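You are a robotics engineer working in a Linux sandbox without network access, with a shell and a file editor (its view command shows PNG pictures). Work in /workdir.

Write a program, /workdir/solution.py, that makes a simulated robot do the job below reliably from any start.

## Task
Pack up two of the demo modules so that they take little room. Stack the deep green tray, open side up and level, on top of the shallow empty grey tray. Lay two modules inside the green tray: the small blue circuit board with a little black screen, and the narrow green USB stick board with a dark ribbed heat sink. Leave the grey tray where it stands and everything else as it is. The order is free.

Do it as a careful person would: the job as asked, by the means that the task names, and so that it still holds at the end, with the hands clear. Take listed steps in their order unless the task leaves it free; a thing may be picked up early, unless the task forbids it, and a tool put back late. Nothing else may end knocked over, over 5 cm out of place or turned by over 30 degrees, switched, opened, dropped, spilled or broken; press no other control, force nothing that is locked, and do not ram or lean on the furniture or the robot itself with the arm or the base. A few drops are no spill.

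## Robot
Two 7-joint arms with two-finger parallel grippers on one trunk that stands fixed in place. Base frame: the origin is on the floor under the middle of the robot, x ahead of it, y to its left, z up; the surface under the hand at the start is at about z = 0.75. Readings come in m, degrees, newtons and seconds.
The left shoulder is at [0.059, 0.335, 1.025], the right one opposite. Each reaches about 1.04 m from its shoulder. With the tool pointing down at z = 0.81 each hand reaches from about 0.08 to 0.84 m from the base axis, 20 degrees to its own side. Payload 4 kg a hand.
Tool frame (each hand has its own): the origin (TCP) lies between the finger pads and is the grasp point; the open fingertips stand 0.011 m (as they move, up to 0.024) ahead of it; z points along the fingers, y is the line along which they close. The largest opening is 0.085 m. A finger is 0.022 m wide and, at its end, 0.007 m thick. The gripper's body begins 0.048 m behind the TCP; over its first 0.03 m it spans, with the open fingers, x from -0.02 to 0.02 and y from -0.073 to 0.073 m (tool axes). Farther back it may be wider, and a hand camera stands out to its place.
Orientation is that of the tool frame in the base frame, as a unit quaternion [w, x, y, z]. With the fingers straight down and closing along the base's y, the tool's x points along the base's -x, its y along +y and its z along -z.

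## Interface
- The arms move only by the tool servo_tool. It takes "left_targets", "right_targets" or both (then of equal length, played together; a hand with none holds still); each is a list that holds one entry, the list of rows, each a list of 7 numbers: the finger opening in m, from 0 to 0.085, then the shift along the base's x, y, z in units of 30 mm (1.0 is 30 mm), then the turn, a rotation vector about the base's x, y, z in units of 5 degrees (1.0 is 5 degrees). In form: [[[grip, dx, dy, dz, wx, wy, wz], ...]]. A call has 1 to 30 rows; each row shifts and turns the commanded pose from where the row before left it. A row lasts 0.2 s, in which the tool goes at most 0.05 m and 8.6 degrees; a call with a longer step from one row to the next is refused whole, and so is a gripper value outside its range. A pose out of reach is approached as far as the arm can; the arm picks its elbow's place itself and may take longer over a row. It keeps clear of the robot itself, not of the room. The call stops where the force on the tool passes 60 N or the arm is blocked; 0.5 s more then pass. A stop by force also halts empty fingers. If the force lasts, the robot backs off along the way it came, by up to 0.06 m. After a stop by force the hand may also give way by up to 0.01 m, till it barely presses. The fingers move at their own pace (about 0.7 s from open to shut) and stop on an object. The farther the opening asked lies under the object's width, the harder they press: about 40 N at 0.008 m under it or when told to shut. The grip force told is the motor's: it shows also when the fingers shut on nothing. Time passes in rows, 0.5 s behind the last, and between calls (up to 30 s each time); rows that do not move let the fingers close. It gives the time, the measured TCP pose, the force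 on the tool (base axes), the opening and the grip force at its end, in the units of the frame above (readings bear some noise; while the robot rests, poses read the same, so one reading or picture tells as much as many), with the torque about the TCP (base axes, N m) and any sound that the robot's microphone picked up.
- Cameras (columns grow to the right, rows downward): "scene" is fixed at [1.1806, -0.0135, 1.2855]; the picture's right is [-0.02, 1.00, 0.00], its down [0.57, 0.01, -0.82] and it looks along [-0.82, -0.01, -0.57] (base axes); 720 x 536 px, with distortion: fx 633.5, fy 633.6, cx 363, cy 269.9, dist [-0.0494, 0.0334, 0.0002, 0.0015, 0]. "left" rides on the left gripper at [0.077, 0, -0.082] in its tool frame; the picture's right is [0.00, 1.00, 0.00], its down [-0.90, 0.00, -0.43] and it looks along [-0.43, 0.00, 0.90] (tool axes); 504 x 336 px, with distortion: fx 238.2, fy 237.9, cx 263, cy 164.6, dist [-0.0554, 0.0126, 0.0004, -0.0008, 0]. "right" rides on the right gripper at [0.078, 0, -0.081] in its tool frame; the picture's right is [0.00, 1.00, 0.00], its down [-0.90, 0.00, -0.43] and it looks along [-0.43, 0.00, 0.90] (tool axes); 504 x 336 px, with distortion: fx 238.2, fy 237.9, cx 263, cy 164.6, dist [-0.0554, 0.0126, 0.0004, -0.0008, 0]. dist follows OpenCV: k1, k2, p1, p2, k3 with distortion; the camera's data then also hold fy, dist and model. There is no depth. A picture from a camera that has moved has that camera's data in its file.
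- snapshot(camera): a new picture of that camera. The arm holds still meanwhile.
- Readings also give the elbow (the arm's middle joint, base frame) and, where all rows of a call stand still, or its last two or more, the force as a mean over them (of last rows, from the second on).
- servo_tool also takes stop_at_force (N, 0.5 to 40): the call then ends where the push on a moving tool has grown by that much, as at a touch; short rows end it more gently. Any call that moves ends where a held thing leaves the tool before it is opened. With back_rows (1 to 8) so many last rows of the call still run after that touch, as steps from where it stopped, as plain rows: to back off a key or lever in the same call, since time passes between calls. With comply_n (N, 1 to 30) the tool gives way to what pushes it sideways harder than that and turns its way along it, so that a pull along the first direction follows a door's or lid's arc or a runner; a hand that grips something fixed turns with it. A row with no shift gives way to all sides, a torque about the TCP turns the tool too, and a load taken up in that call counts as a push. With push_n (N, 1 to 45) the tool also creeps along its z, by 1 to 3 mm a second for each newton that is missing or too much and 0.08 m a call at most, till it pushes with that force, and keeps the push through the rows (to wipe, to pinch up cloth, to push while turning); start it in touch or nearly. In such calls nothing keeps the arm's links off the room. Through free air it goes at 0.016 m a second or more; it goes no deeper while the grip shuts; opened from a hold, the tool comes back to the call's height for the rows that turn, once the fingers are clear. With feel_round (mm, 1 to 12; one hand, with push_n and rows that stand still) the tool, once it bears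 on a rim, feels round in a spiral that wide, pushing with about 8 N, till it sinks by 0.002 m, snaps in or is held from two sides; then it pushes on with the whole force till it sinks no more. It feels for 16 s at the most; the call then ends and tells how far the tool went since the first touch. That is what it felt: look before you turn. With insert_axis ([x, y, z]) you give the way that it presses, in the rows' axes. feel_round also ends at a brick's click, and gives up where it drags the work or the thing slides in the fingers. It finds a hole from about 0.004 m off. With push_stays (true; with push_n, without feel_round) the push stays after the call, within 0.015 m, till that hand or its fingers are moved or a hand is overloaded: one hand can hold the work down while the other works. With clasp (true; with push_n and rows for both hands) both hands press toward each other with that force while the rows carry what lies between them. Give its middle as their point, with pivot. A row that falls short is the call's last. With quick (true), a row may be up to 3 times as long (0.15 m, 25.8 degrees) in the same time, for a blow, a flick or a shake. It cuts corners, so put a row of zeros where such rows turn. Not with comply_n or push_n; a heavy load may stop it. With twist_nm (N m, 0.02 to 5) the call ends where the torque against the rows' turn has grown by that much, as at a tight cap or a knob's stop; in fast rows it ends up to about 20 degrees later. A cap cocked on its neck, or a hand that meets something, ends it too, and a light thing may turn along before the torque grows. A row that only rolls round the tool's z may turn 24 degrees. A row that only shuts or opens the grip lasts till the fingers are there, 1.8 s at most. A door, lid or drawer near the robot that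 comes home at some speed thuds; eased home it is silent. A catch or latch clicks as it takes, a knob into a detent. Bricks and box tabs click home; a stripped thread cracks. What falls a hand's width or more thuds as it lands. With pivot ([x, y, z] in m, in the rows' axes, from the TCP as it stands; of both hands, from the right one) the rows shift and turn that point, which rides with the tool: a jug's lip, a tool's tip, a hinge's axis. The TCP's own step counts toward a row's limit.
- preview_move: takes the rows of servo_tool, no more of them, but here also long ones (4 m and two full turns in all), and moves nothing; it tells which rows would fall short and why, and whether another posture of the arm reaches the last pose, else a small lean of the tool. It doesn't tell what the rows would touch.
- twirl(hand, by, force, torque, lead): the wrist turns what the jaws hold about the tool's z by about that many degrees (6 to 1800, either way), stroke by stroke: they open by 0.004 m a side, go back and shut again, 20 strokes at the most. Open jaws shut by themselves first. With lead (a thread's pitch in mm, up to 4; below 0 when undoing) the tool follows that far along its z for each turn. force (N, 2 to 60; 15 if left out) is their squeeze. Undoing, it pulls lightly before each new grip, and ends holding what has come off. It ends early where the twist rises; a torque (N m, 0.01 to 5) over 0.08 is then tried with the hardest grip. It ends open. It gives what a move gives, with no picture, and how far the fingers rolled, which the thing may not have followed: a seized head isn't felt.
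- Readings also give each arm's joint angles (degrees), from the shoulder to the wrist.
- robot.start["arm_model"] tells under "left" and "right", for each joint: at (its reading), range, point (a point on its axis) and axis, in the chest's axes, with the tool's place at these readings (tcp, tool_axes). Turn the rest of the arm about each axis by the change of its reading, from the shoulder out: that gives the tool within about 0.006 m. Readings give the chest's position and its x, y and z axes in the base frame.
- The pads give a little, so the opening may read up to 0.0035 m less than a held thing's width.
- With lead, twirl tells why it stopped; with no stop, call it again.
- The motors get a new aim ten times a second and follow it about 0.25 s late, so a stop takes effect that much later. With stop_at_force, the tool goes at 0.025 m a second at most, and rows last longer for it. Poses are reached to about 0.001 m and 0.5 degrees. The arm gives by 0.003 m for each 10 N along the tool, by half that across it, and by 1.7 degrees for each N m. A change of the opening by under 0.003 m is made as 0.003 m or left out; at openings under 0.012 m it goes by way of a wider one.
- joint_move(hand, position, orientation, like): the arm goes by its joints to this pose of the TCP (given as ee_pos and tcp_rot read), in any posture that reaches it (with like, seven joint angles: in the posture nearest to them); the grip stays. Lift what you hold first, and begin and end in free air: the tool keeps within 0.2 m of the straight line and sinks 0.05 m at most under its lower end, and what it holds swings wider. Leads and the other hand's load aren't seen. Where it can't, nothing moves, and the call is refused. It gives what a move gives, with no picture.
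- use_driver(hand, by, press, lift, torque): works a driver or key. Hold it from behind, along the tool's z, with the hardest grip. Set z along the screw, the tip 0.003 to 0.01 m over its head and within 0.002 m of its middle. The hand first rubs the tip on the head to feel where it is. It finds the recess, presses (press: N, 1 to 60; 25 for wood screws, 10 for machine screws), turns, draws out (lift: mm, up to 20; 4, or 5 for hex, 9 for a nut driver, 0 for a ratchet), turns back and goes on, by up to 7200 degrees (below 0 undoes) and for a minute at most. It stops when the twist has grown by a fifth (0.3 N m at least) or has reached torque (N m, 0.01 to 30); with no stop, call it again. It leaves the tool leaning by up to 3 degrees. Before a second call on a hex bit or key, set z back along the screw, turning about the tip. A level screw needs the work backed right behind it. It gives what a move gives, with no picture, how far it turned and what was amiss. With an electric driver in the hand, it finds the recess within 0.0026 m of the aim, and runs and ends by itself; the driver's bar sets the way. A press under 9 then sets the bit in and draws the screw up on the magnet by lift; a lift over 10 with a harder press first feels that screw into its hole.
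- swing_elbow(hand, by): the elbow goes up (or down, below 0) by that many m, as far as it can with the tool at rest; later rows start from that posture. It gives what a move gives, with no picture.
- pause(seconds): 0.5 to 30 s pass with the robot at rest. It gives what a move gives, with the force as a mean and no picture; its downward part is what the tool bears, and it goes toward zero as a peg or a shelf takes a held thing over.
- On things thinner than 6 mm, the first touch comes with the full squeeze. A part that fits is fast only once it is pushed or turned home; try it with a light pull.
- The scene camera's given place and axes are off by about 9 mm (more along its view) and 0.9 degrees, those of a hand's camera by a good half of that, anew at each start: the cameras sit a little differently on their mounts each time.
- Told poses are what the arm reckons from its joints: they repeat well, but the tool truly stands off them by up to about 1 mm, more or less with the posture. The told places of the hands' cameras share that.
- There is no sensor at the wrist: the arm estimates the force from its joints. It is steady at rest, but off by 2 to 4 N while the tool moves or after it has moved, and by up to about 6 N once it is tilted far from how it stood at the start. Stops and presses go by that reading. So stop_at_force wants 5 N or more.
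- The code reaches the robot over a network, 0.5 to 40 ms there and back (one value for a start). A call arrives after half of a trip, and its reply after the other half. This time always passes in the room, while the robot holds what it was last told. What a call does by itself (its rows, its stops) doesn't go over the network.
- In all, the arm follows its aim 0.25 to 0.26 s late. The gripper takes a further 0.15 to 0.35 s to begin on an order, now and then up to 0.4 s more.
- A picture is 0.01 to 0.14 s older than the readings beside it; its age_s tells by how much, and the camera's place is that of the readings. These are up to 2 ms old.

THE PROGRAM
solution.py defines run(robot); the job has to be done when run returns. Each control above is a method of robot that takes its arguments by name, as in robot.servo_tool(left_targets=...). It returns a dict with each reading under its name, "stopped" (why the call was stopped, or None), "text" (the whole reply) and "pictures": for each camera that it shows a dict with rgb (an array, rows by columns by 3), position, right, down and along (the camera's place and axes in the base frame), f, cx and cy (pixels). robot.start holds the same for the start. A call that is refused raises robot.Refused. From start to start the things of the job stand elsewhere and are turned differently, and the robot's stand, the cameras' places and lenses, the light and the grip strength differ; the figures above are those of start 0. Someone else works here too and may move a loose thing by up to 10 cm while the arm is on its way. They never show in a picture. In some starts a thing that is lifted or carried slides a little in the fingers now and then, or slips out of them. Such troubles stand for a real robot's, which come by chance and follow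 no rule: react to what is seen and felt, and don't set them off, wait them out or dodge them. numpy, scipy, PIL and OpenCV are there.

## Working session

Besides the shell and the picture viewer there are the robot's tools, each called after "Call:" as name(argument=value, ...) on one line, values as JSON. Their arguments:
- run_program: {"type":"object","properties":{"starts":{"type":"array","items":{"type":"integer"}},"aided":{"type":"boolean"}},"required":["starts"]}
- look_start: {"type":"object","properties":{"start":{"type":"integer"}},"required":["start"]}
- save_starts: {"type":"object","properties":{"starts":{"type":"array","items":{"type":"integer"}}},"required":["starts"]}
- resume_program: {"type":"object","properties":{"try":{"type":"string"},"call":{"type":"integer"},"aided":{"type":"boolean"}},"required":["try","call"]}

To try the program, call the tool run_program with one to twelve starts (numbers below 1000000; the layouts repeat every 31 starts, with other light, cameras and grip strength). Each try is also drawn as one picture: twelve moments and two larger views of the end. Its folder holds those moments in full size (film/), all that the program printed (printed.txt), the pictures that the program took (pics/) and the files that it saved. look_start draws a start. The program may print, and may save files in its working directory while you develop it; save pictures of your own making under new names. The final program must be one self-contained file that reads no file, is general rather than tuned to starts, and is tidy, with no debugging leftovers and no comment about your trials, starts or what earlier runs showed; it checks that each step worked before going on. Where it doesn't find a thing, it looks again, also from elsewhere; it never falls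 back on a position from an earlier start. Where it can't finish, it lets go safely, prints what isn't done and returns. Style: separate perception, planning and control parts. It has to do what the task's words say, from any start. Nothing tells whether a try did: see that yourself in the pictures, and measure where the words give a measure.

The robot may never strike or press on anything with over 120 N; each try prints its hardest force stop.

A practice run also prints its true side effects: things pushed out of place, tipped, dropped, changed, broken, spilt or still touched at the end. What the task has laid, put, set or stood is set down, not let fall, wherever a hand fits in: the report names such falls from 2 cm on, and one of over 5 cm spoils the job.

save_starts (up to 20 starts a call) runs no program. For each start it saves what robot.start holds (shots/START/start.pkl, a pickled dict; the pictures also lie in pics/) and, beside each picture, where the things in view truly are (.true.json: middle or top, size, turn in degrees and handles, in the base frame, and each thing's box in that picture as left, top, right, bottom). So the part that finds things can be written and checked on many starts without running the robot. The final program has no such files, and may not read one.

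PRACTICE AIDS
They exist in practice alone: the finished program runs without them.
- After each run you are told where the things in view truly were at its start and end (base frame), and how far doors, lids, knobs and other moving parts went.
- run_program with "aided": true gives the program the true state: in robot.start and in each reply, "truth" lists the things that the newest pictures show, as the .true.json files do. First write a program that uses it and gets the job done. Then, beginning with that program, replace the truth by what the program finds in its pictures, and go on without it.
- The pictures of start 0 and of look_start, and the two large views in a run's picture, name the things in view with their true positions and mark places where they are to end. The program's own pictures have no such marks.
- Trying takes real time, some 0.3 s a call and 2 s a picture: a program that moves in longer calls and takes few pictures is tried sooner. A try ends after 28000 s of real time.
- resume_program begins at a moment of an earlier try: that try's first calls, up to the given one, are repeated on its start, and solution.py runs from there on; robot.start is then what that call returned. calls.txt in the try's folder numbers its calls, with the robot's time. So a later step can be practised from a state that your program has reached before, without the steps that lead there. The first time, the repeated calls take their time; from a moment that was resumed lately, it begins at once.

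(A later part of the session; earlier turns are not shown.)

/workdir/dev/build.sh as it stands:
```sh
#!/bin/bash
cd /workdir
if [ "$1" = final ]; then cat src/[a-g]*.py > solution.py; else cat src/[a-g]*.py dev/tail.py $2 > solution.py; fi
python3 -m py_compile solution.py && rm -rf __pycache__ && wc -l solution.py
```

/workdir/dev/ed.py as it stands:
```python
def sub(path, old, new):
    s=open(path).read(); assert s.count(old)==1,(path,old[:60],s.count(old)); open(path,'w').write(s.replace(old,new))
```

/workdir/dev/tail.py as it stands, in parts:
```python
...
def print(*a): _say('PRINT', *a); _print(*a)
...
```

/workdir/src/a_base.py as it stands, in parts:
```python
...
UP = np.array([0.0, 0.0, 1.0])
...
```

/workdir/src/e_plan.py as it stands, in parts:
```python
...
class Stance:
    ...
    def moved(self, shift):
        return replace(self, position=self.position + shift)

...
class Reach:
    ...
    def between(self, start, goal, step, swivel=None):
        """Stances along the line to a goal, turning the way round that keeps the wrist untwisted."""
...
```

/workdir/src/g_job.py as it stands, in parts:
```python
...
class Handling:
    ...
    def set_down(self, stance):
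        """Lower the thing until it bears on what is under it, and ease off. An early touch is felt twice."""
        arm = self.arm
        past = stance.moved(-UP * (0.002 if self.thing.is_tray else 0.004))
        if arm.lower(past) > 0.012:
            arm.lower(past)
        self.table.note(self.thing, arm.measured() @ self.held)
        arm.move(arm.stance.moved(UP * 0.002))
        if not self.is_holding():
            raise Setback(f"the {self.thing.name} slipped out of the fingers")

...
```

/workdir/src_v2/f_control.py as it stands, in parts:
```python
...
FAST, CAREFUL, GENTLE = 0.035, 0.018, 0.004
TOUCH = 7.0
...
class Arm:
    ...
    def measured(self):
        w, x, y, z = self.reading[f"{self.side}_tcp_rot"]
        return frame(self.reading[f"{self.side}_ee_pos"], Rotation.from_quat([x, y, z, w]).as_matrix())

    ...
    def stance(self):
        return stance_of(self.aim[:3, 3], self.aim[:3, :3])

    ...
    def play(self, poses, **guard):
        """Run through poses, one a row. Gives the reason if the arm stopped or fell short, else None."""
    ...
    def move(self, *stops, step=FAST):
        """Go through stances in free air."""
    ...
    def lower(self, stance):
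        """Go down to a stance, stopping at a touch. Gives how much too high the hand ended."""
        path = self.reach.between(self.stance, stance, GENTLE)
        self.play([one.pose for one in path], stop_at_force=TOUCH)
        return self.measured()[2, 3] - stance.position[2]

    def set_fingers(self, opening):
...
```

```bash
cd /workdir; cat > /tmp/e.py <<'E'
exec(open('dev/ed.py').read())
sub('src/f_control.py','''        """Go down to a stance, stopping at a touch. Gives how much too high the hand ended."""
        path = self.reach.between(self.stance, stance, GENTLE)
        self.play([one.pose for one in path], stop_at_force=TOUCH)
        return self.measured()[2, 3] - stance.position[2]
''','''        """Go down to a stance, stopping at a touch. Gives how far above the stance the hand was stopped."""
        path = self.reach.between(self.stance, stance, GENTLE)
        stopped = self.play([one.pose for one in path], stop_at_force=TOUCH)
        return self.measured()[2, 3] - stance.position[2] if stopped else 0.0
''')
sub('src/g_job.py','''        arm.move(arm.stance.moved(UP * 0.002))
''','''        arm.play([arm.stance.moved(UP * 0.002).pose] * 2)
''')
E
python3 /tmp/e.py; cat src/a_base.py src/b_things.py
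```

```text
"""Lay the blue board and the USB stick board in the green tray, then stack it on the grey tray.

The file has five parts: known geometry, perception, planning, control and the job itself.
Lengths are in metres, angles in degrees, and poses are 4 x 4 matrices in the base frame.
"""
import copy
import functools
import itertools
from dataclasses import dataclass, replace

import cv2
import numpy as np
from scipy import ndimage, optimize, spatial
from scipy.sparse import csgraph
from scipy.spatial.transform import Rotation

# ======================================================================================
# Geometry: frames, the hand and the things of the job
# ======================================================================================

TABLE = 0.750
UP = np.array([0.0, 0.0, 1.0])

WIDEST = 0.085
PAD_HALF = 0.011
CAMERA_AT = np.array([0.077, 0.0, -0.0815])
CAMERA_AXES = np.array([[0.0, 1.0, 0.0], [-0.9026, 0.0, -0.4305], [-0.4305, 0.0, 0.9026]])


def wrap(angle, period=360.0):
    return (angle + period / 2) % period - period / 2


def bearing(vector):
    return np.degrees(np.arctan2(vector[1], vector[0]))


def flat(angle):
    """The level unit vector with this bearing."""
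    return np.array([np.cos(np.radians(angle)), np.sin(np.radians(angle)), 0.0])


def turn(vector):
    """The matrix of a rotation vector."""
    return Rotation.from_rotvec(vector, degrees=True).as_matrix()


def frame(origin, axes=np.eye(3)):
    pose = np.eye(4)
    pose[:3, :3], pose[:3, 3] = axes, origin
    return pose


def carry(pose, points):
    """Points given in a pose's frame, expressed in the frame outside it."""
    return np.asarray(points) @ pose[:3, :3].T + pose[:3, 3]


def inverse(pose):
    return np.linalg.inv(pose)


def alignment(axes, direction):
    """The least turn that lays one of some axes along a direction."""
    ways = np.concatenate([axes, -axes])
    return Rotation.align_vectors([direction], [ways[np.argmax(ways @ direction)]])[0].as_rotvec(degrees=True)


def lean(pose):
    """The turn that would set a thing down flat on its nearest long face."""
    return alignment(pose[:3, 1:3].T, UP)


def corners(box):
    """The corners of a box (x0, x1, y0, y1, z0, z1)."""
    return np.array(list(itertools.product(box[0:2], box[2:4], box[4:6])))


def depth_outside(points, pose, boxes):
    """For each point, how far it is from the nearest of some boxes; below zero inside one."""
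    local, boxes = carry(inverse(pose), points)[:, None], np.asarray(boxes)
    beyond = np.maximum(boxes[:, 0::2] - local, local - boxes[:, 1::2])
    return (np.linalg.norm(np.maximum(beyond, 0), axis=2) + np.minimum(beyond.max(axis=2), 0)).min(axis=1)


def fingertip(opening):
    """How far the fingertips stand ahead of the TCP; the fingers swing on an arc."""
    return np.sqrt(0.0575 ** 2 - (opening / 2 - 0.0057) ** 2) - 0.033


def finger_boxes(opening):
    """Boxes round the fingers and their links, in the tool frame."""
    y, z = opening / 2, fingertip(opening)
    one_side = [(-0.011, 0.011, y, y + 0.008, z - 0.010, z),
                (-0.011, 0.011, y, y + 0.013, z - 0.024, z - 0.010),
                (-0.013, 0.013, y, y + 0.018, z - 0.036, z - 0.024),
                (-0.019, 0.019, y, y + 0.018, z - 0.059, z - 0.036),
                (-0.014, 0.014, y, y + 0.025, z - 0.046, z - 0.036),
                (-0.014, 0.014, y, y + 0.032, z - 0.059, z - 0.046),
                (-0.020, 0.020, 0.0, max(0.062, y + 0.031), -0.095, min(-0.045, z - 0.059))]
    return one_side + [(a, b, -d, -c, e, f) for a, b, c, d, e, f in one_side]


def hand_boxes(opening):
    """Boxes round the whole hand: fingers, palm, wrist and camera."""
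    return finger_boxes(opening) + [(-0.038, 0.038, -0.043, 0.043, -0.142, -0.075),
                                    (-0.046, 0.046, -0.046, 0.046, -0.330, -0.142),
                                    (0.030, 0.100, -0.045, 0.045, -0.130, -0.060)]

@dataclass(frozen=True, eq=False)
class Thing:
    """A thing as coloured boxes. Its origin is the middle of its foot; x runs along its length.

    holds lists the places, from its middle, where the fingers may take a module; the first is best.
    """
    name: str
    size: np.ndarray
    boxes: np.ndarray
    colours: np.ndarray
    is_tray: bool
    holds: np.ndarray

    @property
    def hull(self):
        x, y, z = self.size
        return -x / 2, x / 2, -y / 2, y / 2, 0.0, z

    def middle(self, pose):
        return carry(pose, UP * self.size[2] / 2)

    def outline(self, pose):
        return carry(pose, corners(self.hull))

    def bottom(self, pose):
        return self.outline(pose)[:, 2].min()

    def standing(self, place, floor, axes):
        """The pose with these axes that has its middle over a place and its lowest corner on a floor."""
        pose = frame(np.zeros(3), axes)
        return frame([*(place[:2] - self.middle(pose)[:2]), floor - self.bottom(pose)], axes)

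    def shift(self, pose, other):
        """How far its corners lie apart, at most, between two poses."""
        return np.linalg.norm(self.outline(pose) - self.outline(other), axis=1).max()


def build(name, size, parts, holds=(), is_tray=False):
    """A Thing from measures in mm. A part is a box and the colours of its top, sides and, maybe, underside."""
    boxes = np.array([part[0] for part in parts], np.float32)
    colours = np.array([(part[1], part[2], part[-1]) for part in parts], np.float32)
    return Thing(name, np.array(size) / 1000, boxes / 1000, colours, is_tray, np.array(holds) / 1000)


def build_tray(name, side, height, wall, floor, shades):
    """A square tray; the shades are those of its rim, outside, inside, floor edge and floor."""
    rim, outside, inside, edge, middle = shades
    half = side / 2
    parts = [((-half + 1, half - 1, -half + 1, half - 1, 0, floor), edge, outside)]
    for share, inset in ((0.4, 0.1), (0.75, 0.2), (1.0, 0.35)):
        shade, inner = np.add(edge, share * np.subtract(middle, edge)), half * (1 - inset)
        parts += [((-inner, inner, -inner, inner, 1, floor + inset), shade, shade)]
    for outer, inner, shade in ((half, half - wall / 2, outside), (half - wall / 2, half - wall, inside)):
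        for low, high in ((-outer, -inner), (inner, outer)):
            parts += [((low, high, -outer, outer, 0, height), rim, shade),
                      ((-outer, outer, low, high, 0, height), rim, shade)]
    return build(name, (side, side, height), parts, is_tray=True)


def build_board():
    blue, olive, pale, black = (28, 58, 112), (108, 126, 54), (165, 175, 160), (6, 6, 6)
    white, steel, shadow = (200, 205, 210), (135, 132, 125), (16, 17, 15)
    parts = [((-32.5, 32.5, -14.3, 14.3, 12.4, 14), blue, pale, shadow),
             ((-32.5, 32.5, -14.3, 14.3, 1.5, 3), shadow, (85, 100, 48), olive),
             ((-26, 26, -10, 8, 3, 12.4), shadow, shadow),
             ((-26, 26, 8, 13, 3, 12.4), shadow, (42, 40, 40)),
             ((-35.5, -30, -4, 7, 3.5, 5), (70, 68, 70), (70, 68, 70)),
             ((-11.7, 14.2, -11.3, 11.3, 14, 15.4), black, black),
             ((-15.2, 15, -12.1, 12.1, 14, 15.3), steel, steel),
             ((18.3, 27.1, -4.4, 4.4, 14, 16.5), (150, 140, 120), steel)]
    parts += [((-25.5, -20.1, y - 1.7, y + 1.7, 14, 15.7), (195, 188, 175), white) for y in (-6.5, 0, 6.5)]
    parts += [((x - half, x + half, -14.5, -9, 3, 5.8), steel, (90, 88, 80))
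              for x, half in ((-20, 5.5), (9, 3.8), (21.5, 3.8))]
    for x, y in itertools.product((-28.6, 28.6), (-10.7, 10.7)):
        parts += [((x - 3, x + 3, y - 3, y + 3, 13.9, 14.1), white, white),
                  ((x - 0.9, x + 0.9, y - 0.9, y + 0.9, 13.9, 14.2), shadow, shadow),
                  ((x - 2, x + 2, y - 2, y + 2, 0, 12.4), steel, (90, 88, 80), (40, 40, 38))]
    return build("blue board", (66, 29, 16), parts, [(x, 0, 0) for x in (0, -9, 9, -18, 18)])


def build_stick():
    green, light_green, chip = (32, 105, 70), (78, 126, 58), (58, 56, 54)
    metal, plug, groove = (190, 186, 178), (140, 128, 112), (78, 73, 68)
    parts = [((-43, 30, -12.7, 12.7, 3.5, 5.1), green, light_green),
             ((30, 43, -6, 6, 4, 7), plug, plug),
             ((-40, -12, -11, 11, 0, 3.5), metal, metal),
             ((12, 22, -5.5, 5.5, 0.5, 3.5), chip, chip),
             ((-5.5, 7.3, -7, 7, 4.6, 5.7), (180, 182, 155), metal),
             ((-42.8, -5.5, -12, 12, 5.1, 9), groove, metal)]
    parts += [((26.1, 28.9, y - 1.4, y + 1.4, 4.6, 5.5), (170, 175, 160), metal) for y in (-5.7, 5.7)]
    parts += [((-42.8, -5.5, y - 0.8, y + 0.8, 9, 17.5), (145, 140, 132), (130, 124, 116))
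              for y in np.linspace(-11.4, 11.4, 6)]
    parts += [((-42.8, -5.5, y - 0.1, y + 0.1, 5.1, 17.5), plug, metal) for y in (-12.3, 12.3)]
    return build("USB stick board", (86, 26, 17), parts, [(-19, 0, 0), (-12, 0, 0), (-28, 0, 0), (16, 0, -4.5)])


GREEN_WALL, GREEN_FLOOR = 0.003, 0.002
GREEN = build_tray("green tray", 150, 28, GREEN_WALL * 1000, GREEN_FLOOR * 1000,
                   [(42, 60, 46), (66, 92, 73), (33, 62, 42), (21, 44, 27), (41, 82, 49)])
GREY = build_tray("grey tray", 104, 12, 2, 2,
                  [(120, 120, 120), (158, 156, 154), (128, 125, 125), (88, 87, 88), (130, 130, 132)])
BOARD, STICK = build_board(), build_stick()
MODULES = (BOARD, STICK)
THINGS = (GREY, GREEN, *MODULES)
```

```bash
cd /workdir; cat src/c_percep.py
```

```text
# ======================================================================================
# Perception: pictures in, poses and heights out
# ======================================================================================

WOOD = np.array([208.0, 198.0, 176.0], np.float32)
TINT = np.array([[0.333, 0.333, 0.333], [-0.5, -0.3, 0.8], [-0.7, 1.4, -0.7]], np.float32).T
COARSE, FINE = (4, 4, 2.5, 1.5, 1), (2.5, 1.5, 1)
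LIES = tuple(turn([roll, 0, 0]) for roll in (0, 180, 90, -90))


def features(rgb):
    """Log brightness, blueness and greenness: a change of exposure only shifts the first."""
    return np.log(np.maximum(rgb, 0) + np.float32(20)) @ TINT


def blur(image, sigma):
    return cv2.GaussianBlur(image, (0, 0), sigma, borderType=cv2.BORDER_REPLICATE)


def spread(image, known, sigma):
    """A smooth image that follows the known pixels and fills in the others."""
    weight = known.astype(np.float32)[..., None]
    both = np.concatenate([image * weight, weight], axis=2)
    both = blur(both, sigma) + 0.01 * blur(both, 3 * sigma) + 1e-5 * both.mean(axis=(0, 1))
    return both[..., :-1] / np.maximum(both[..., -1:], 1e-12)


def sample(image, pixels):
    """The image's values at an array of (column, row) places; zero outside it."""
    grid = np.asarray(pixels, np.float32)
    values = cv2.remap(image, grid.reshape(-1, *grid.shape[-2:]), None, cv2.INTER_LINEAR)
    return values.reshape(grid.shape[:-1] + image.shape[2:])


def to_pixels(lens, local):
    return local[..., :2] / np.maximum(local[..., 2:], 0.01) * lens[[0, 1], [0, 1]] + lens[:2, 2]


def white_balance(rgb):
    """Channel gains that give the bright part of a picture the tint of the table's wood."""
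    pixels = rgb.reshape(-1, 3).astype(np.float32)
    pixels = pixels[pixels.max(axis=1) < 253]
    level = pixels.mean(axis=1)
    gains = WOOD / np.median(pixels[level >= np.percentile(level, 85)], axis=0)
    return np.clip(gains / gains.mean(), 0.85, 1.15)


class View:
    """An undistorted picture, the pinhole camera that took it, and which pixels show the room."""

    def __init__(self, picture, gains, mount_error=np.eye(4), opening=None):
        self.lens = np.array([[picture["f"], 0, picture["cx"]],
                              [0, picture.get("fy", picture["f"]), picture["cy"]], [0, 0, 1.0]])
        dist = np.array(picture.get("dist", np.zeros(5)), float)
        self.rgb = cv2.undistort(picture["rgb"], self.lens, dist).astype(np.float32) * np.float32(gains)
        self.open = cv2.undistort(np.ones(self.rgb.shape[:2], np.float32), self.lens, dist)
        axes = np.column_stack([picture[name] for name in ("right", "down", "along")])
        told = frame(picture["position"], Rotation.from_matrix(axes).as_matrix())
        self.pose = told @ mount_error
        self.tool = told @ inverse(frame(CAMERA_AT, CAMERA_AXES.T))
        self.backdrop = np.zeros_like(self.open)
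        if opening is not None:
            for box in finger_boxes(opening):
                self.hide(carry(self.tool, corners(box)))

    def silhouette(self, points):
        """The outline in the picture of a convex body with these corners."""
        return cv2.convexHull(np.round(self.project(points)).astype(np.int32))

    def hide(self, points):
        cv2.fillConvexPoly(self.open, self.silhouette(points), 0)
        cv2.polylines(self.open, [self.silhouette(points)], True, 0, 4)

    def without(self, bodies):
        view = copy.copy(self)
        view.open = self.open.copy()
        for points in bodies:
            view.hide(points)
        return view

    def against(self, body):
        """This view with a body marked that makes a background of its own."""
        view = copy.copy(self)
        view.backdrop = cv2.fillConvexPoly(np.zeros_like(self.open), self.silhouette(body), 1)
        return view

    def project(self, points):
        return to_pixels(self.lens, (np.asarray(points) - self.pose[:3, 3]) @ self.pose[:3, :3])

    def rays(self, pixels):
        plane = (pixels - self.lens[:2, 2]) / self.lens[[0, 1], [0, 1]]
        return np.concatenate([plane, np.ones_like(plane[..., :1])], axis=-1) @ self.pose[:3, :3].T

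    def at_height(self, pixels, z):
        """Where the pixels' rays come down to a height."""
        rays = self.rays(pixels)
        return self.pose[:3, 3] + rays * ((z - self.pose[2, 3]) / np.minimum(rays[..., 2], -0.05))[..., None]


def find_mount_error(views):
    """How a hand camera sits off its told place, from where its wide open fingers show.

    The fingers keep their place in all pictures, so the brightest value of each pixel shows
    them against a light ground. Gives None while one of their edges lacks contrast.
    """
    brightest = np.max([view.rgb.mean(axis=2) for view in views], axis=0)
    y, z = WIDEST / 2, fingertip(WIDEST)
    edges = [((0.0103, y + 0.0015, z - 0.0007), (0.0103, y + 0.0055, z - 0.0007), (0, 0, 1)),
             ((-0.006, y, z), (0.007, y, z), (0, -1, 0)),
             ((-PAD_HALF, y, z - 0.006), (-PAD_HALF, y, z - 0.033), (0, -1, 0))]
    points = np.concatenate([np.linspace(start, end, 12) for start, end, _ in edges])
    outward = np.repeat([out for _, _, out in edges], 12, axis=0)
    points, outward = (np.concatenate([one, one * [1, -1, 1]]) @ CAMERA_AXES.T
                       for one in (points - CAMERA_AT, outward))

    def contrast(errors, span):
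        """For errors (shift in mm, roll), how much lighter it is just outside each edge than inside."""
        errors = np.atleast_2d(errors)
        rolls = turn(errors[:, 3:] * UP)
        outside, inside = (sample(brightest, to_pixels(views[0].lens, (
            points + side * span * outward - errors[:, None, :3] / 1000) @ rolls)) for side in (1, -1))
        return ((outside - inside) / (outside + inside + 20)).reshape(len(errors), 6, -1).mean(axis=2)

    grid = np.array(list(itertools.product(range(-14, 15, 2), range(-14, 15, 2), range(-22, 23, 2), [0.0])))
    error = grid[np.argmax(contrast(grid, 0.002).sum(axis=1))]
    for span in (0.0015, 0.0006):
        error = optimize.minimize(lambda trial: -contrast(trial, span).sum(), error, method="Nelder-Mead",
                                  options={"initial_simplex": error + 0.7 * np.eye(5, 4)}).x
    if np.any(contrast(error, 0.002) < [0.12, 0.45, 0.35] * 2):
        return None
    return frame(error[:3] / 1000, turn(error[3] * UP))


def cast(thing, pose, origins, rays):
    """For rays toward a thing at a pose: whether they hit it, how far along, and the colour there."""
    origins, rays = carry(inverse(pose), origins).astype(np.float32), rays @ pose[:3, :3]
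    slope = (1 / np.where(np.abs(rays) < 1e-9, 1e-9, rays)).astype(np.float32)
    enter, leave = [], []
    for axis in range(3):
        low, high = ((thing.boxes[:, 2 * axis + end] - origins[..., axis, None]) * slope[..., axis, None]
                     for end in (0, 1))
        enter.append(np.minimum(low, high))
        leave.append(np.maximum(low, high))
    first = np.maximum.reduce(enter)
    first[(first >= np.minimum.reduce(leave)) | (first < 0)] = np.inf
    box = first.argmin(axis=-1)[..., None]
    depth = np.take_along_axis(first, box, -1)[..., 0]
    axis = np.argmax([np.take_along_axis(one, box, -1)[..., 0] for one in enter], axis=0)
    outward = -np.sign(np.take_along_axis(rays, axis[..., None], -1)[..., 0])
    light = 0.45 + 0.55 * np.maximum(outward * pose[2, axis], 0)
    face = np.where(axis == 2, np.where(outward > 0, 0, 2), 1)
    return np.isfinite(depth), depth, thing.colours[box[..., 0], face] * light[..., None]


class Patch:
    """A thing drawn at a pose over its surroundings in one view, to be compared with that view."""

    def __init__(self, view, thing, pose, sigma):
        self.view, self.usable = view, False
        hull = view.project(thing.outline(pose))
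        low, high = np.maximum(hull.min(axis=0), 0), np.minimum(hull.max(axis=0), view.open.shape[::-1])
        if np.any(high - low < 4):
            return
        self.step = step = max(0.4, np.linalg.norm(high - low) / (130 if thing.is_tray else 85))
        self.origin = low - (3 * sigma + 6) * step
        pixels = np.dstack(np.meshgrid(*(np.arange(a, b, step) for a, b in zip(self.origin, high + low - self.origin))))
        jitter = np.random.default_rng(0).uniform(-step / 2, step / 2, pixels.shape)
        eye = view.pose[:3, 3]
        hit, depth, colour = cast(thing, pose, eye, view.rays(pixels + jitter))
        shown = sample(view.open, pixels) > 0.99
        if (hit & shown).sum() < 60:
            return
        gap, nearest = ndimage.distance_transform_edt(~hit, return_indices=True)
        crop = np.mean([sample(view.rgb, pixels + np.array(shift) * step)
                        for shift in itertools.product((-0.25, 0.25), repeat=2)], axis=0)
        self.image = spread(crop, shown, sigma)
        backdrop = blur(sample(view.backdrop, pixels), np.hypot(sigma, 0.8 / step))
        ground = sum(zone[..., None] * spread(crop, shown & (gap > sigma + 1.5) & (zone > 0.8), sigma + 1.5)
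                     for zone in (backdrop, 1 - backdrop) if zone.max() > 0.01)
        layers = blur(np.dstack([colour * hit[..., None], hit]).astype(np.float32), 0.8 / step)
        layers = spread(layers, shown, sigma)
        drawn, cover = layers[..., :3], layers[..., 3:]
        core = hit & shown & (cover[..., 0] >= min(0.9, np.median(cover[hit & shown])))
        gain = np.median((self.image - (1 - cover) * ground)[core].sum(axis=1) / drawn[core].sum(axis=1))
        used = shown & (gap < 2 * np.hypot(sigma, 0.8 / step) + 1)
        self.points = carry(inverse(pose), eye + view.rays(pixels) * depth[tuple(nearest)][..., None])[used]
        self.expected = features(np.clip(gain, 0.4, 2.2) * drawn + (1 - cover) * ground)[used]
        self.ground, self.core = features(ground)[used], core[used]
        whole = cv2.contourArea(cv2.convexHull(hull.astype(np.float32)))
        self.share = (hit & shown).sum() * step ** 2 / max(whole, 1)
        self.usable = True

    def seen(self, pose):
        """What the view shows at the drawn points, were the thing at this pose."""
        places = (self.view.project(carry(pose, self.points)) - self.origin) / self.step
        return features(sample(self.image, np.clip(places, 0, np.array(self.image.shape[1::-1]) - 1)))

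    def scores(self, pose):
        """How much of what stands out the drawing explains, and how alike its inside is; each is 1 at best."""
        seen = self.seen(pose)
        left, whole = (np.sum((seen - other) ** 2) for other in (self.expected, self.ground))
        a, b = (values[self.core] - [values[self.core, 0].mean(), 0, 0] for values in (seen, self.expected))
        return 1 - left / max(whole, 1e-6), 2 * np.sum(a * b) / max(np.sum(a * a) + np.sum(b * b), 1e-6)


def nudge(thing, pose, change):
    """The pose shifted (mm) and turned (degrees) about the thing's middle, in base axes."""
    middle = thing.middle(pose)
    return frame(middle + change[:3] / 1000, turn(change[3:])) @ frame(-middle) @ pose


@dataclass
class Sighting:
    """A pose, the scores of its match, and how much of the thing was in view."""
    pose: np.ndarray
    explained: float = 0.0
    alike: float = 0.0
    share: float = 0.0

    @property
    def quality(self):
        return (self.explained + self.alike) / 2

    @property
    def sure(self):
        return self.quality > 0.72 and self.share > 0.35


def fit(views, thing, pose, sigmas=COARSE):
    """Slide and turn a pose at its height, from coarse to fine, until the drawn thing matches the views best."""
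    steps = np.eye(6)[[0, 1, 5]] * 0.5
    for sigma in (*sigmas, None):
        patches = [patch for patch in (Patch(view, thing, pose, sigma or 1) for view in views) if patch.usable]
        if not patches:
            return Sighting(pose)
        if sigma is None:
            break
        expected = np.concatenate([patch.expected for patch in patches])

        def misfit(trial):
            return np.concatenate([patch.seen(trial) for patch in patches]) - expected

        for _ in range(5):
            residual = misfit(pose)
            size = np.linalg.norm(residual, axis=1, keepdims=True)
            weight = 1 / np.sqrt(1 + (size / max(2.5 * np.median(size), 0.25)) ** 2)
            slopes = np.stack([((misfit(nudge(thing, pose, step)) - residual) * weight).ravel() for step in steps])
            normal = slopes @ slopes.T
            change = -np.linalg.solve(normal + (1e-3 * np.trace(normal) / len(steps) + 1e-9) * np.eye(len(steps)),
                                      slopes @ (residual * weight).ravel()) @ steps
            pose = nudge(thing, pose, np.clip(change, -3 * sigma, 3 * sigma))
            if np.abs(change).max() < 0.05 * sigma:
                break
    shares = [patch.share for patch in patches]
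    return Sighting(pose, *np.average([patch.scores(pose) for patch in patches], axis=0, weights=shares), max(shares))


def propose(view, thing, floor, lie=np.eye(3), count=4):
    """Likely poses of a thing that rests on a level floor, by matching its top view to the picture's."""
    cell = thing.size[0] / 26
    heights = (corners(thing.hull) @ lie.T)[:, 2]
    z = floor + 0.65 * np.ptp(heights)
    rows, columns = view.open.shape
    reach = view.at_height(np.array([[0, 0], [columns, 0], [0, rows], [columns, rows]], float), z)
    low, high = np.maximum(reach.min(axis=0)[:2], [0.1, -1.1]), np.minimum(reach.max(axis=0)[:2], [1.15, 1.1])
    if np.any(high - low < 4 * cell):
        return []
    x, y = np.meshgrid(*(np.arange(a, b, cell) for a, b in zip(low, high)))
    pixels = view.project(np.dstack([x, y, np.full_like(x, z)]))
    span = np.linalg.norm(view.pose[:3, 3] - [*(low + high) / 2, z])
    shown = sample(view.open, pixels) > 0.99
    top = features(sample(blur(view.rgb, max(0.3, 0.3 * cell * view.lens[0, 0] / span)), pixels))
    top = np.where(shown[..., None], top, spread(top, shown, 2) * np.float32([1, 0, 0]))
    power = np.sum(top ** 2, axis=2)

    side = (np.arange(3 * 45) - 67) * cell / 3
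    above = np.dstack([*np.meshgrid(side, side), np.ones((len(side),) * 2)])
    best, best_yaw = np.zeros_like(power), np.zeros_like(power)
    hit, _, colour = cast(thing, thing.standing(np.zeros(2), 0, lie), above, np.broadcast_to(-UP, above.shape))
    sheet = np.dstack([np.where(hit[..., None], colour, WOOD if thing.is_tray else colour[hit].mean(axis=0)), hit])
    for yaw in range(0, 90 if thing.is_tray else 360, 10):
        turned = cv2.warpAffine(sheet.astype(np.float32), cv2.getRotationMatrix2D((67, 67), -yaw, 1),
                                hit.shape, borderMode=cv2.BORDER_REPLICATE)
        small = blur(cv2.resize(turned, (45, 45), interpolation=cv2.INTER_AREA), 0.6)
        mask = (small[..., 3] > 0.5).astype(np.float32)
        mask = cv2.dilate(mask, np.ones((7, 7))) if thing.is_tray else mask
        model = features(small[..., :3])
        usual = np.average(model[..., 0], weights=mask)
        model[..., 0] -= usual
        model *= mask[..., None]
        match = sum(cv2.filter2D(top[..., k], -1, model[..., k], borderType=cv2.BORDER_CONSTANT) for k in range(3))
        energy, level = (cv2.filter2D(image, -1, mask, borderType=cv2.BORDER_CONSTANT)
                         for image in (power, top[..., 0]))
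        off_level = np.maximum(np.abs(level / mask.sum() - usual) - 0.35, 0)
        score = 2 * match / (energy - level ** 2 / mask.sum() + np.sum(model ** 2) + 4 * mask.sum() * off_level ** 2)
        best_yaw[score > best] = yaw
        best = np.maximum(best, score)
    peaks = np.argwhere((best == ndimage.maximum_filter(best, 9)) & (best > 0.2))
    return [thing.standing(np.array([x[peak], y[peak]]), floor, turn(UP * best_yaw[peak]) @ lie)
            for peak in sorted(map(tuple, peaks), key=lambda peak: -best[peak])[:count]]


def detect(view, thing, floor=TABLE, lies=LIES[:1]):
    """What looks like the thing in one view, the best match first."""
    sightings = [fit([view], thing, pose) for lie in lies for pose in propose(view, thing, floor, lie)]
    return sorted((one for one in sightings if one.quality > 0.45 and one.share > 0.25), key=lambda one: -one.quality)
```

```bash
cd /workdir; cat src/d_stereo.py
```

```text
def dense(points):
    """The points without the stray ones."""
    return points[spatial.KDTree(points).query_ball_point(points, 0.006, return_length=True) >= 5]


def groups(points, link):
    """The points in groups that, seen from above, hang together by links of this length."""
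    tree = spatial.KDTree(points[:, :2])
    links = tree.sparse_distance_matrix(tree, link, output_type="coo_matrix")
    count, labels = csgraph.connected_components(links, directed=False)
    return [points[labels == label] for label in range(count)]


def solid(points):
    """The points without the small groups high in the air, which are chance matches."""
    return np.concatenate([points[:0]] + [group for group in groups(dense(points), 0.012)
                                          if len(group) > (group[:, 2].min() - TABLE) / 0.001])


def raised_points(views, middle, radius=0.22, cell=0.0016):
    """Points of edges and patterns that stand above the table round a place, from several views.

    Each ray from the middle of the cameras gets the height at which the views' edges agree best.
    """
    side = np.arange(-radius, radius, cell)
    ground = np.dstack([*np.meshgrid(middle[0] + side, middle[1] + side), np.full((len(side),) * 2, TABLE)])
    rays = np.mean([view.pose[:3, 3] for view in views], axis=0) - ground
    rays /= rays[..., 2:]
    heights = np.arange(-0.016, 0.09, 0.002)
    images = []
    for view in views:
        level, shown = features(view.rgb)[..., :1], view.open > 0.99
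        images.append(np.dstack([spread(level, shown, 0.9) - spread(level, shown, 2.5),
                                 cv2.erode(view.open, np.ones((7, 7)))]))
    agreement, strength = [], []
    for height in heights:
        taken = np.array([sample(image, view.project(ground + height * rays)) for view, image in zip(views, images)])
        shown = (taken[..., 1] > 0.99).astype(np.float32)
        count = shown.sum(axis=0)
        slopes = np.array(np.gradient(taken[..., 0], axis=(1, 2))) * shown * (count >= 4) / np.maximum(count, 1)
        energy = np.sum(slopes ** 2, axis=(0, 1)) * count
        shared = (np.sum(slopes.sum(axis=1) ** 2, axis=0) * count - energy) / np.maximum(count - 1, 1)
        agreement.append(blur(shared, 1.5) / (blur(energy, 1.5) + 0.00005))
        strength.append(shared)
    best = np.argmax(agreement, axis=0)
    rival = np.max(np.where(np.abs(heights[:, None, None] - heights[best]) > 0.011, agreement, 0), axis=0)
    agreement, strength = (np.take_along_axis(np.array(one), best[None], 0)[0] for one in (agreement, strength))
    sure = (agreement > np.maximum(0.55, rival + 0.2)) & (strength > 0.3 * ndimage.maximum_filter(strength, 5))
    points = (ground + heights[best][..., None] * rays)[sure]
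    low = points[points[:, 2] < TABLE + 0.006, 2]
    points[:, 2] += TABLE + 0.001 - np.median(low) if len(low) > 100 else 0.0
    return dense(points[points[:, 2] > TABLE + 0.006])


def fit_relief(thing, pose, points, eye):
    """The pose with the height and lean that bring a thing's upper faces to the raised points."""
    rays = points[:, None] + 0.002 * np.array([np.zeros(3), *map(flat, range(0, 360, 90))]) - eye
    hit, depth, _ = cast(thing, pose, eye, rays)
    tops = np.where(hit, eye[2] + rays[..., 2] * depth, 0).max(axis=1)
    middle = thing.middle(pose)
    used = tops > (middle[2] if thing.is_tray else 0)
    if used.sum() < 30:
        return pose
    terms = np.column_stack([np.ones(used.sum()), (points[used] - middle)[:, :2] / 0.03])
    rise, *slopes = optimize.least_squares(
        lambda plane: np.append(terms @ plane - 1000 * (points[:, 2] - tops)[used], plane[1:]),
        np.zeros(3), loss="soft_l1").x
    along_x, along_y = np.degrees(np.arctan(np.divide(slopes, 30)))
    return nudge(thing, pose, np.array([*(rise * (eye - middle) / (eye - middle)[2]), along_y, -along_x, 0]))


def measure(views, thing, pose, points, floors_at):
    """The full pose of a thing; floors_at gives the heights that it may rest on at a place."""
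    eye = np.mean([view.pose[:3, 3] for view in views], axis=0)
    first = sighting = fit(views, thing, pose)
    for _ in range(4):
        pose = fit_relief(thing, sighting.pose, points, eye)
        if thing.shift(pose, sighting.pose) < 0.003:
            break
        sighting = fit(views, thing, pose, FINE)
    if sighting.quality < first.quality - 0.1:
        sighting, pose = first, first.pose
    middle, tipping = thing.middle(pose), alignment(pose[:3, :3].T, UP)
    for floor in floors_at(thing, middle):
        resting = thing.standing(middle, floor, turn(tipping) @ pose[:3, :3])
        if abs(thing.middle(resting) - middle)[2] < 0.006 and np.linalg.norm(tipping) < (3.5 if thing.is_tray else 9):
            return fit(views, thing, resting, FINE)
    return sighting


def texture(view):
    """Local contrast and tint, which change little with the light, and which pixels show the room."""
    shown = view.open > 0.99
    smooth = spread(features(view.rgb), shown, 1.2)
    detail = smooth[..., :1] - spread(smooth[..., :1], shown, 4)
    contrast = detail / np.sqrt(spread(detail ** 2, shown, 4) + 0.0025)
    return np.dstack([contrast / 6, smooth[..., 1:], view.open])


def slides(amounts):
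    """The moves that flat pads allow, for rows of two shifts (mm) and a turn about the line on which they close."""
    moves = np.tile(np.eye(4), (len(amounts), 1, 1))
    moves[:, [0, 2], 3], moves[:, :3, :3] = amounts[:, :2] / 1000, turn(amounts[:, 2:] * [0, 1, 0])
    return moves


def find_slide(thing, held, before, after):
    """How a thing has moved in the fingers between two views, or None; held is its first pose in the tool frame."""
    pose, eye = before.tool @ held, before.pose[:3, 3]
    covered = cv2.erode(before.open - before.without([thing.outline(pose)]).open, np.ones((3, 3)))
    pixels = np.random.default_rng(0).permutation(np.argwhere(covered > 0.99))[:900, ::-1]
    hit, depth, _ = cast(thing, pose, eye, before.rays(pixels))
    if hit.sum() < 100:
        return None
    points = carry(inverse(before.tool), eye + before.rays(pixels[hit]) * depth[hit, None])
    pattern, image = sample(texture(before), pixels[None, hit])[..., :3], texture(after)

    def misfit(amounts):
        """It grows as the pattern fails to match, is hidden, has gone far or has left the pads."""
        amounts = np.atleast_2d(amounts)
        moves = slides(amounts)
        moved = points @ moves[:, :3, :3].transpose(0, 2, 1) + moves[:, None, :3, 3]
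        seen, shown = np.split(sample(image, after.project(carry(after.tool, moved))), [3], axis=2)
        match, new, old = (np.sum(shown * one, axis=(1, 2)) for one in (seen * pattern, seen ** 2, pattern ** 2))
        off_pads = depth_outside((inverse(moves) @ [0, 0, 0.012, 1])[:, :3], held, [thing.hull]) - 0.012
        return (-match / np.sqrt(new * old + 1e-6) - 0.3 * shown.mean(axis=(1, 2))
                + 0.03 * np.linalg.norm(amounts / [20, 10, 30], axis=1) + 50 * np.maximum(off_pads, 0))

    grid = np.array(list(itertools.product(range(-21, 22, 3), range(-6, 22, 3), range(-48, 49, 6))), float)
    best = min((optimize.minimize(lambda amounts: misfit(amounts)[0], start, method="Nelder-Mead",
                                  options={"initial_simplex": start + 2 * np.eye(4, 3), "xatol": 0.2})
                for start in grid[np.argsort(misfit(grid))[:4]]), key=lambda result: result.fun)
    return slides(best.x[None])[0] if best.fun < misfit(np.zeros(3))[0] - 0.04 else None


def lumps(points, around, count=4):
    """The groups of points that are small enough for a module, nearest first, as (top's middle, bearing, slope)."""
    found = []
    for group in groups(points, 0.008):
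        if len(group) >= 15:
            axes = np.linalg.eigh(np.cov(group[:, :2].T))[1]
            spans = group[:, :2] @ axes
            middle = (spans.min(axis=0) + spans.max(axis=0)) / 2
            slope, top = np.polyfit(spans[:, 1] - middle[1], group[:, 2], 1)
            if np.all(np.ptp(spans, axis=0) < [0.05, 0.11]):
                found.append((np.array([*axes @ middle, top]), bearing(axes[:, 1]), np.degrees(np.arctan(slope))))
    return sorted(found, key=lambda lump: np.linalg.norm((lump[0] - around)[:2]))[:count]


def detect_tumbled(view, module, points, around, floors_at):
    """What looks like a module that lies any way up, leans or stands on end, where something is raised."""
    poses = []
    for top, yaw, slope in lumps(points, around):
        floor, incline = floors_at(module, top)[0], turn(UP * yaw) @ turn([0, -slope, 0])
        for lie, flip, slide in itertools.product(LIES, (0, 180), (0, -0.02, 0.02)):
            middle, axes = top + incline @ [slide, 0, -0.005], incline @ turn(UP * flip) @ lie
            rise = middle[2] - module.middle(module.standing(middle, 0, axes))[2]
            poses.append(module.standing(middle, max(floor, rise), axes))
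        for end, side in itertools.product((90, -90), repeat=2):
            poses.append(module.standing(top, floor, turn(UP * (yaw + side)) @ turn([0, end, 0])))
    return sorted((fit([view], module, pose, (4, 4, 2)) for pose in poses), key=lambda one: -one.quality)


def brightest_ground(view, around):
    """The middle of the widest bright stretch of table that a view shows near a point."""
    side = np.arange(-0.3, 0.3, 0.01)
    grid = np.dstack([*np.meshgrid(around[0] + side, around[1] + side), np.full((len(side),) * 2, TABLE)])
    light = sample(view.rgb.mean(axis=2) * view.open, view.project(grid))
    return grid.reshape(-1, 3)[np.argmax(ndimage.gaussian_filter(light, 6, mode="constant"))]


class Camera:
    """One camera, with what has been learnt about its colours and its mount."""

    def __init__(self, first_picture):
        self.gains = white_balance(first_picture["rgb"])
        self.mount_error = np.eye(4)
        self.calibrated = False

    def view(self, picture, opening=None):
        return View(picture, self.gains, self.mount_error, opening)

    def calibrate(self, views):
        error = find_mount_error(views)
        if error is not None:
            self.mount_error, self.calibrated = error, True
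```

```bash
cd /workdir; python3 -c "
from scipy import spatial; import numpy as np
print(spatial.KDTree(np.zeros((0,3))).query(np.ones((2,3)))[0], spatial.KDTree(np.ones((2,3))).query(np.zeros((0,3)))[0], spatial.KDTree(np.zeros((0,3))).query(np.zeros((0,3)))[0])"; cat dev/x_drop.py; cat dev/sum.py; dev/build.sh dev dev/x_drop.py
```

```text
[inf inf] [] []

_rng = np.random.default_rng(int(time.time()))
_left = {BOARD: 2, STICK: 1, GREEN: 1}
_bring = Handling.bring
def _bring2(h, stop):
    if len(h.trail) == 1:
        h.edge = (_rng.uniform(0.06, 0.09) if h.thing is not GREEN else _rng.uniform(0.03, 0.12))
    elif _left[h.thing] > 0:
        goal = h.table.poses[h.support]
        path = [h.arm.stance] + h.arm.reach.between(h.arm.stance, stop, 0.004)
        inside = [np.abs(carry(inverse(goal), h.thing.middle(one.pose @ h.held))[:2]).max() < h.edge for one in path]
        if any(inside) and not inside[0]:
            _left[h.thing] -= 1
            h.arm.move(path[inside.index(True)].moved(UP * (0 if h.thing is GREEN else _rng.uniform(0, 0.008))), step=CAREFUL)
            h.table.note(h.thing, h.arm.aim @ h.held)
            h.arm.set_fingers(min(WIDEST, h.grip.width + 0.025)); h.held_opening = 1
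            raise Setback('STAGED drop of ' + _SHORT[h.thing])
    return _bring(h, stop)
Handling.bring = _bring2
# usage: sum.py RUN : short digest of the logs of one run
import sys,glob,re
for d in sorted(glob.glob('runs/%03d_start*'%int(sys.argv[1])),key=lambda d:int(d.split('start')[1])):
    try: L=open(d+'/log.txt').read().split('\n')
    except Exception: print(d,'no log'); continue
    print('==',d,L[-2])
    for l in L:
        m=re.search(r'E\((-?\d+) (-?\d+) (-?\d+)\)(-?\d+)',l); big=False
        if m:
            e=max(abs(int(m[i])) for i in (1,2,3)); y=abs(int(m[4]))
            big=(e>5 or y>5) and not 'support' in l and not re.search('q0.[0-6]|q-',l)
        sl=re.search(r'slide \w+ (\w+)',l)
        lo=re.search(r'lowered (\S+)',l)
        if big or ('PRINT' in l and 'Done' not in l) or 'Traceback' in l or 'Error' in l or 'glance' in l or 'DRAG' in l or 'None' in l or (' grip ' in l and len(sys.argv)>2) or (sl and (sl[1]=='LOST' or int(sl[1])>3)) or ('reply' in l and 'as much as was asked' not in l and 'left the tool' not in l) or (lo and float(lo[1])>7) or (re.search(r'level (\d+)',l) and int(re.search(r'level (\d+)',l)[1])>42) or 'False' in l or re.search(r'\[\d\d+s\]',l): print(l[:150])
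1820 solution.py
```

Call:
run_program(starts=[4,9,12], aided=true)

```text
start 4: the program ran to its end; ended at 533 s after 438 calls; force stops 0; side effects: none; picture: runs/024_start4/film.png
truly, at the start (base frame, m): green dice tray middle [0.585, 0.0, 0.764], turned 5.0 degrees; grey plate tray middle [0.713, -0.29, 0.756], turned -48.0 degrees; blue signer board middle [0.822, 0.137, 0.759], turned -173.0 degrees; green dice tray top [0.585, 0.0, 0.752], turned 95.0 degrees; green stick miner middle [0.669, 0.158, 0.758], turned 0.0 degrees; black touchscreen wallet middle [0.866, -0.187, 0.756], turned -169.0 degrees; orange opening pick middle [0.877, -0.154, 0.751], turned 176.0 degrees; round power plug middle [0.86, -0.285, 0.755], turned 90.0 degrees; laminated guide board middle [0.857, 0.28, 0.752], turned 180.0 degrees
truly, at the end (base frame, m): green dice tray middle [0.714, -0.291, 0.776], turned 43.0 degrees; blue signer board middle [0.683, -0.285, 0.772], turned -138.0 degrees; green dice tray top [0.714, -0.291, 0.764], turned 133.0 degrees; green stick miner middle [0.739, -0.304, 0.772], turned 135.0 degrees; grey signer memory card middle [0.704, -0.266, 0.768], turned 132.0 degrees
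truly, parts that move: centre punch tip slides from 0 (shut) to 12 (open) mm: -0 at the start, -0 to -0 on the way, -0 at the end; cased miner fan turns from 0 (shut) to 360 (open) degrees: 0 at the start, 0 to 0 on the way, 0 at the end; signer select button slides from 0 (shut) to 0 (open) mm: -0 at the start, -0 to -0 on the way, -0 at the end; bare miner board fan turns from 0 (shut) to 360 (open) degrees: 0 at the start, 0 to 0 on the way, 0 at the end; touchscreen wallet side button slides from 0 (shut) to 0 (open) mm: -0 at the start, -0 to -0 on the way, -0 at the end; cased miner reset button slides from 0 (shut) to 1 (open) mm: -0 at the start, -0 to -0 on the way, -0 at the end; signer b key slides from 0 (shut) to 0 (open) mm: -0 at the start, -0 to -0 on the way, -0 at the end; signer a key slides from 0 (shut) to 0 (open) mm: -0 at the start, -0 to -0 on the way, -0 at the end
Setback: STAGED drop of board.
Setback: STAGED drop of board.
Setback: the blue board slipped out of the fingers.
Setback: STAGED drop of stick.
Setback: STAGED drop of green.
Done: both modules lie in the green tray, which stands on the grey tray.

start 9: the program ran to its end; ended at 742 s after 512 calls; force stops 0; side effects: none; picture: runs/024_start9/film.png
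truly, at the start (base frame, m): green dice tray middle [0.689, -0.037, 0.764], turned -30.0 degrees; grey plate tray middle [0.687, -0.46, 0.756], turned 9.0 degrees; blue signer board middle [0.895, 0.012, 0.759], turned -151.0 degrees; green dice tray top [0.689, -0.037, 0.752], turned 60.0 degrees; green stick miner middle [0.719, 0.158, 0.758], turned 0.0 degrees
truly, at the end (base frame, m): green dice tray middle [0.687, -0.46, 0.776], turned -80.0 degrees; blue signer board middle [0.688, -0.479, 0.772], turned 15.0 degrees; green dice tray top [0.687, -0.46, 0.764], turned 10.0 degrees; green stick miner middle [0.688, -0.429, 0.772], turned -81.0 degrees
truly, parts that move: wallet down key slides from 0 (shut) to 1 (open) mm: -0 at the start, -0 to -0 on the way, -0 at the end; wallet ok key slides from 0 (shut) to 1 (open) mm: -0 at the start, -0 to -0 on the way, -0 at the end; cased miner fan turns from 0 (shut) to 360 (open) degrees: 0 at the start, 0 to 0 on the way, 0 at the end; touchscreen wallet side button slides from 0 (shut) to 0 (open) mm: -0 at the start, -0 to -0 on the way, -0 at the end; wallet on key slides from 0 (shut) to 1 (open) mm: -0 at the start, -0 to -0 on the way, -0 at the end; wallet f key slides from 0 (shut) to 1 (open) mm: -0 at the start, -0 to -0 on the way, -0 at the end; signer select button slides from 0 (shut) to 0 (open) mm: -0 at the start, -0 to -0 on the way, -0 at the end; cased miner reset button slides from 0 (shut) to 1 (open) mm: -0 at the start, -0 to -0 on the way, -0 at the end
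Setback: STAGED drop of board.
Setback: STAGED drop of board.
Setback: the fingers didn't close well on the blue board.
Setback: the blue board is not where it was.
Setback: the fingers didn't close well on the blue board.
Setback: STAGED drop of stick.
Setback: STAGED drop of green.
Done: both modules lie in the green tray, which stands on the grey tray.

start 12: the program ran to its end; ended at 462 s after 342 calls; force stops 0; side effects: signer was dropped, not set down; picture: runs/024_start12/film.png
truly, at the start (base frame, m): green dice tray middle [0.655, 0.082, 0.764], turned -11.0 degrees; grey plate tray middle [0.552, -0.087, 0.756], turned 10.0 degrees; blue signer board middle [0.805, 0.232, 0.759], turned 159.0 degrees; green dice tray top [0.655, 0.082, 0.752], turned 79.0 degrees; green stick miner middle [0.619, 0.258, 0.758], turned 0.0 degrees; laminated guide board middle [0.807, 0.38, 0.752], turned 180.0 degrees; black touchscreen wallet middle [0.816, -0.087, 0.756], turned -169.0 degrees; round power plug middle [0.81, -0.185, 0.755], turned 90.0 degrees; orange opening pick middle [0.827, -0.054, 0.751], turned 176.0 degrees; clear usb dongle middle [0.858, -0.027, 0.755], turned 69.0 degrees; oblong blank backup plate middle [0.883, 0.002, 0.753], turned 143.0 degrees; handwritten note card middle [0.895, -0.079, 0.751], turned -176.0 degrees; steel punching block middle [0.83, 0.57, 0.761], turned 180.0 degrees
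truly, at the end (base frame, m): green dice tray middle [0.555, -0.086, 0.776], turned -79.0 degrees; blue signer board middle [0.592, -0.102, 0.772], turned 99.0 degrees; green dice tray top [0.555, -0.086, 0.764], turned 11.0 degrees; green stick miner middle [0.535, -0.08, 0.777], turned 11.0 degrees; spray bottle trigger middle [0.51, -0.688, 0.975], turned to -0.0 degrees (shut 0.0, open 20.0); spray bottle middle [0.51, -0.725, 0.885], turned -90.0 degrees; signer a key middle [0.589, -0.126, 0.78], slid to -0.0 (shut 0.0, open 0.0); signer b key middle [0.595, -0.125, 0.78], slid to -0.0 (shut 0.0, open 0.0); signer c key middle [0.602, -0.124, 0.78], slid to -0.0 (shut 0.0, open 0.0); grey signer memory card middle [0.596, -0.129, 0.768], turned 9.0 degrees
truly, parts that move: spray bottle trigger turns from 0 (shut) to 20 (open) degrees: -0 at the start, -0 to -0 on the way, -0 at the end; centre punch tip slides from 0 (shut) to 12 (open) mm: -0 at the start, -0 to -0 on the way, -0 at the end; cased miner fan turns from 0 (shut) to 360 (open) degrees: 0 at the start, 0 to 0 on the way, 0 at the end; signer select button slides from 0 (shut) to 0 (open) mm: -0 at the start, -0 to -0 on the way, -0 at the end; touchscreen wallet side button slides from 0 (shut) to 0 (open) mm: -0 at the start, -0 to -0 on the way, -0 at the end; bare miner board fan turns from 0 (shut) to 360 (open) degrees: 0 at the start, 0 to 0 on the way, 0 at the end; cased miner reset button slides from 0 (shut) to 1 (open) mm: -0 at the start, -0 to -0 on the way, -0 at the end; signer b key slides from 0 (shut) to 0 (open) mm: -0 at the start, -0 to -0 on the way, -0 at the end
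Setback: STAGED drop of board.
Setback: STAGED drop of board.
Setback: STAGED drop of stick.
Setback: STAGED drop of green.
Done: both modules lie in the green tray, which stands on the grey tray.
```

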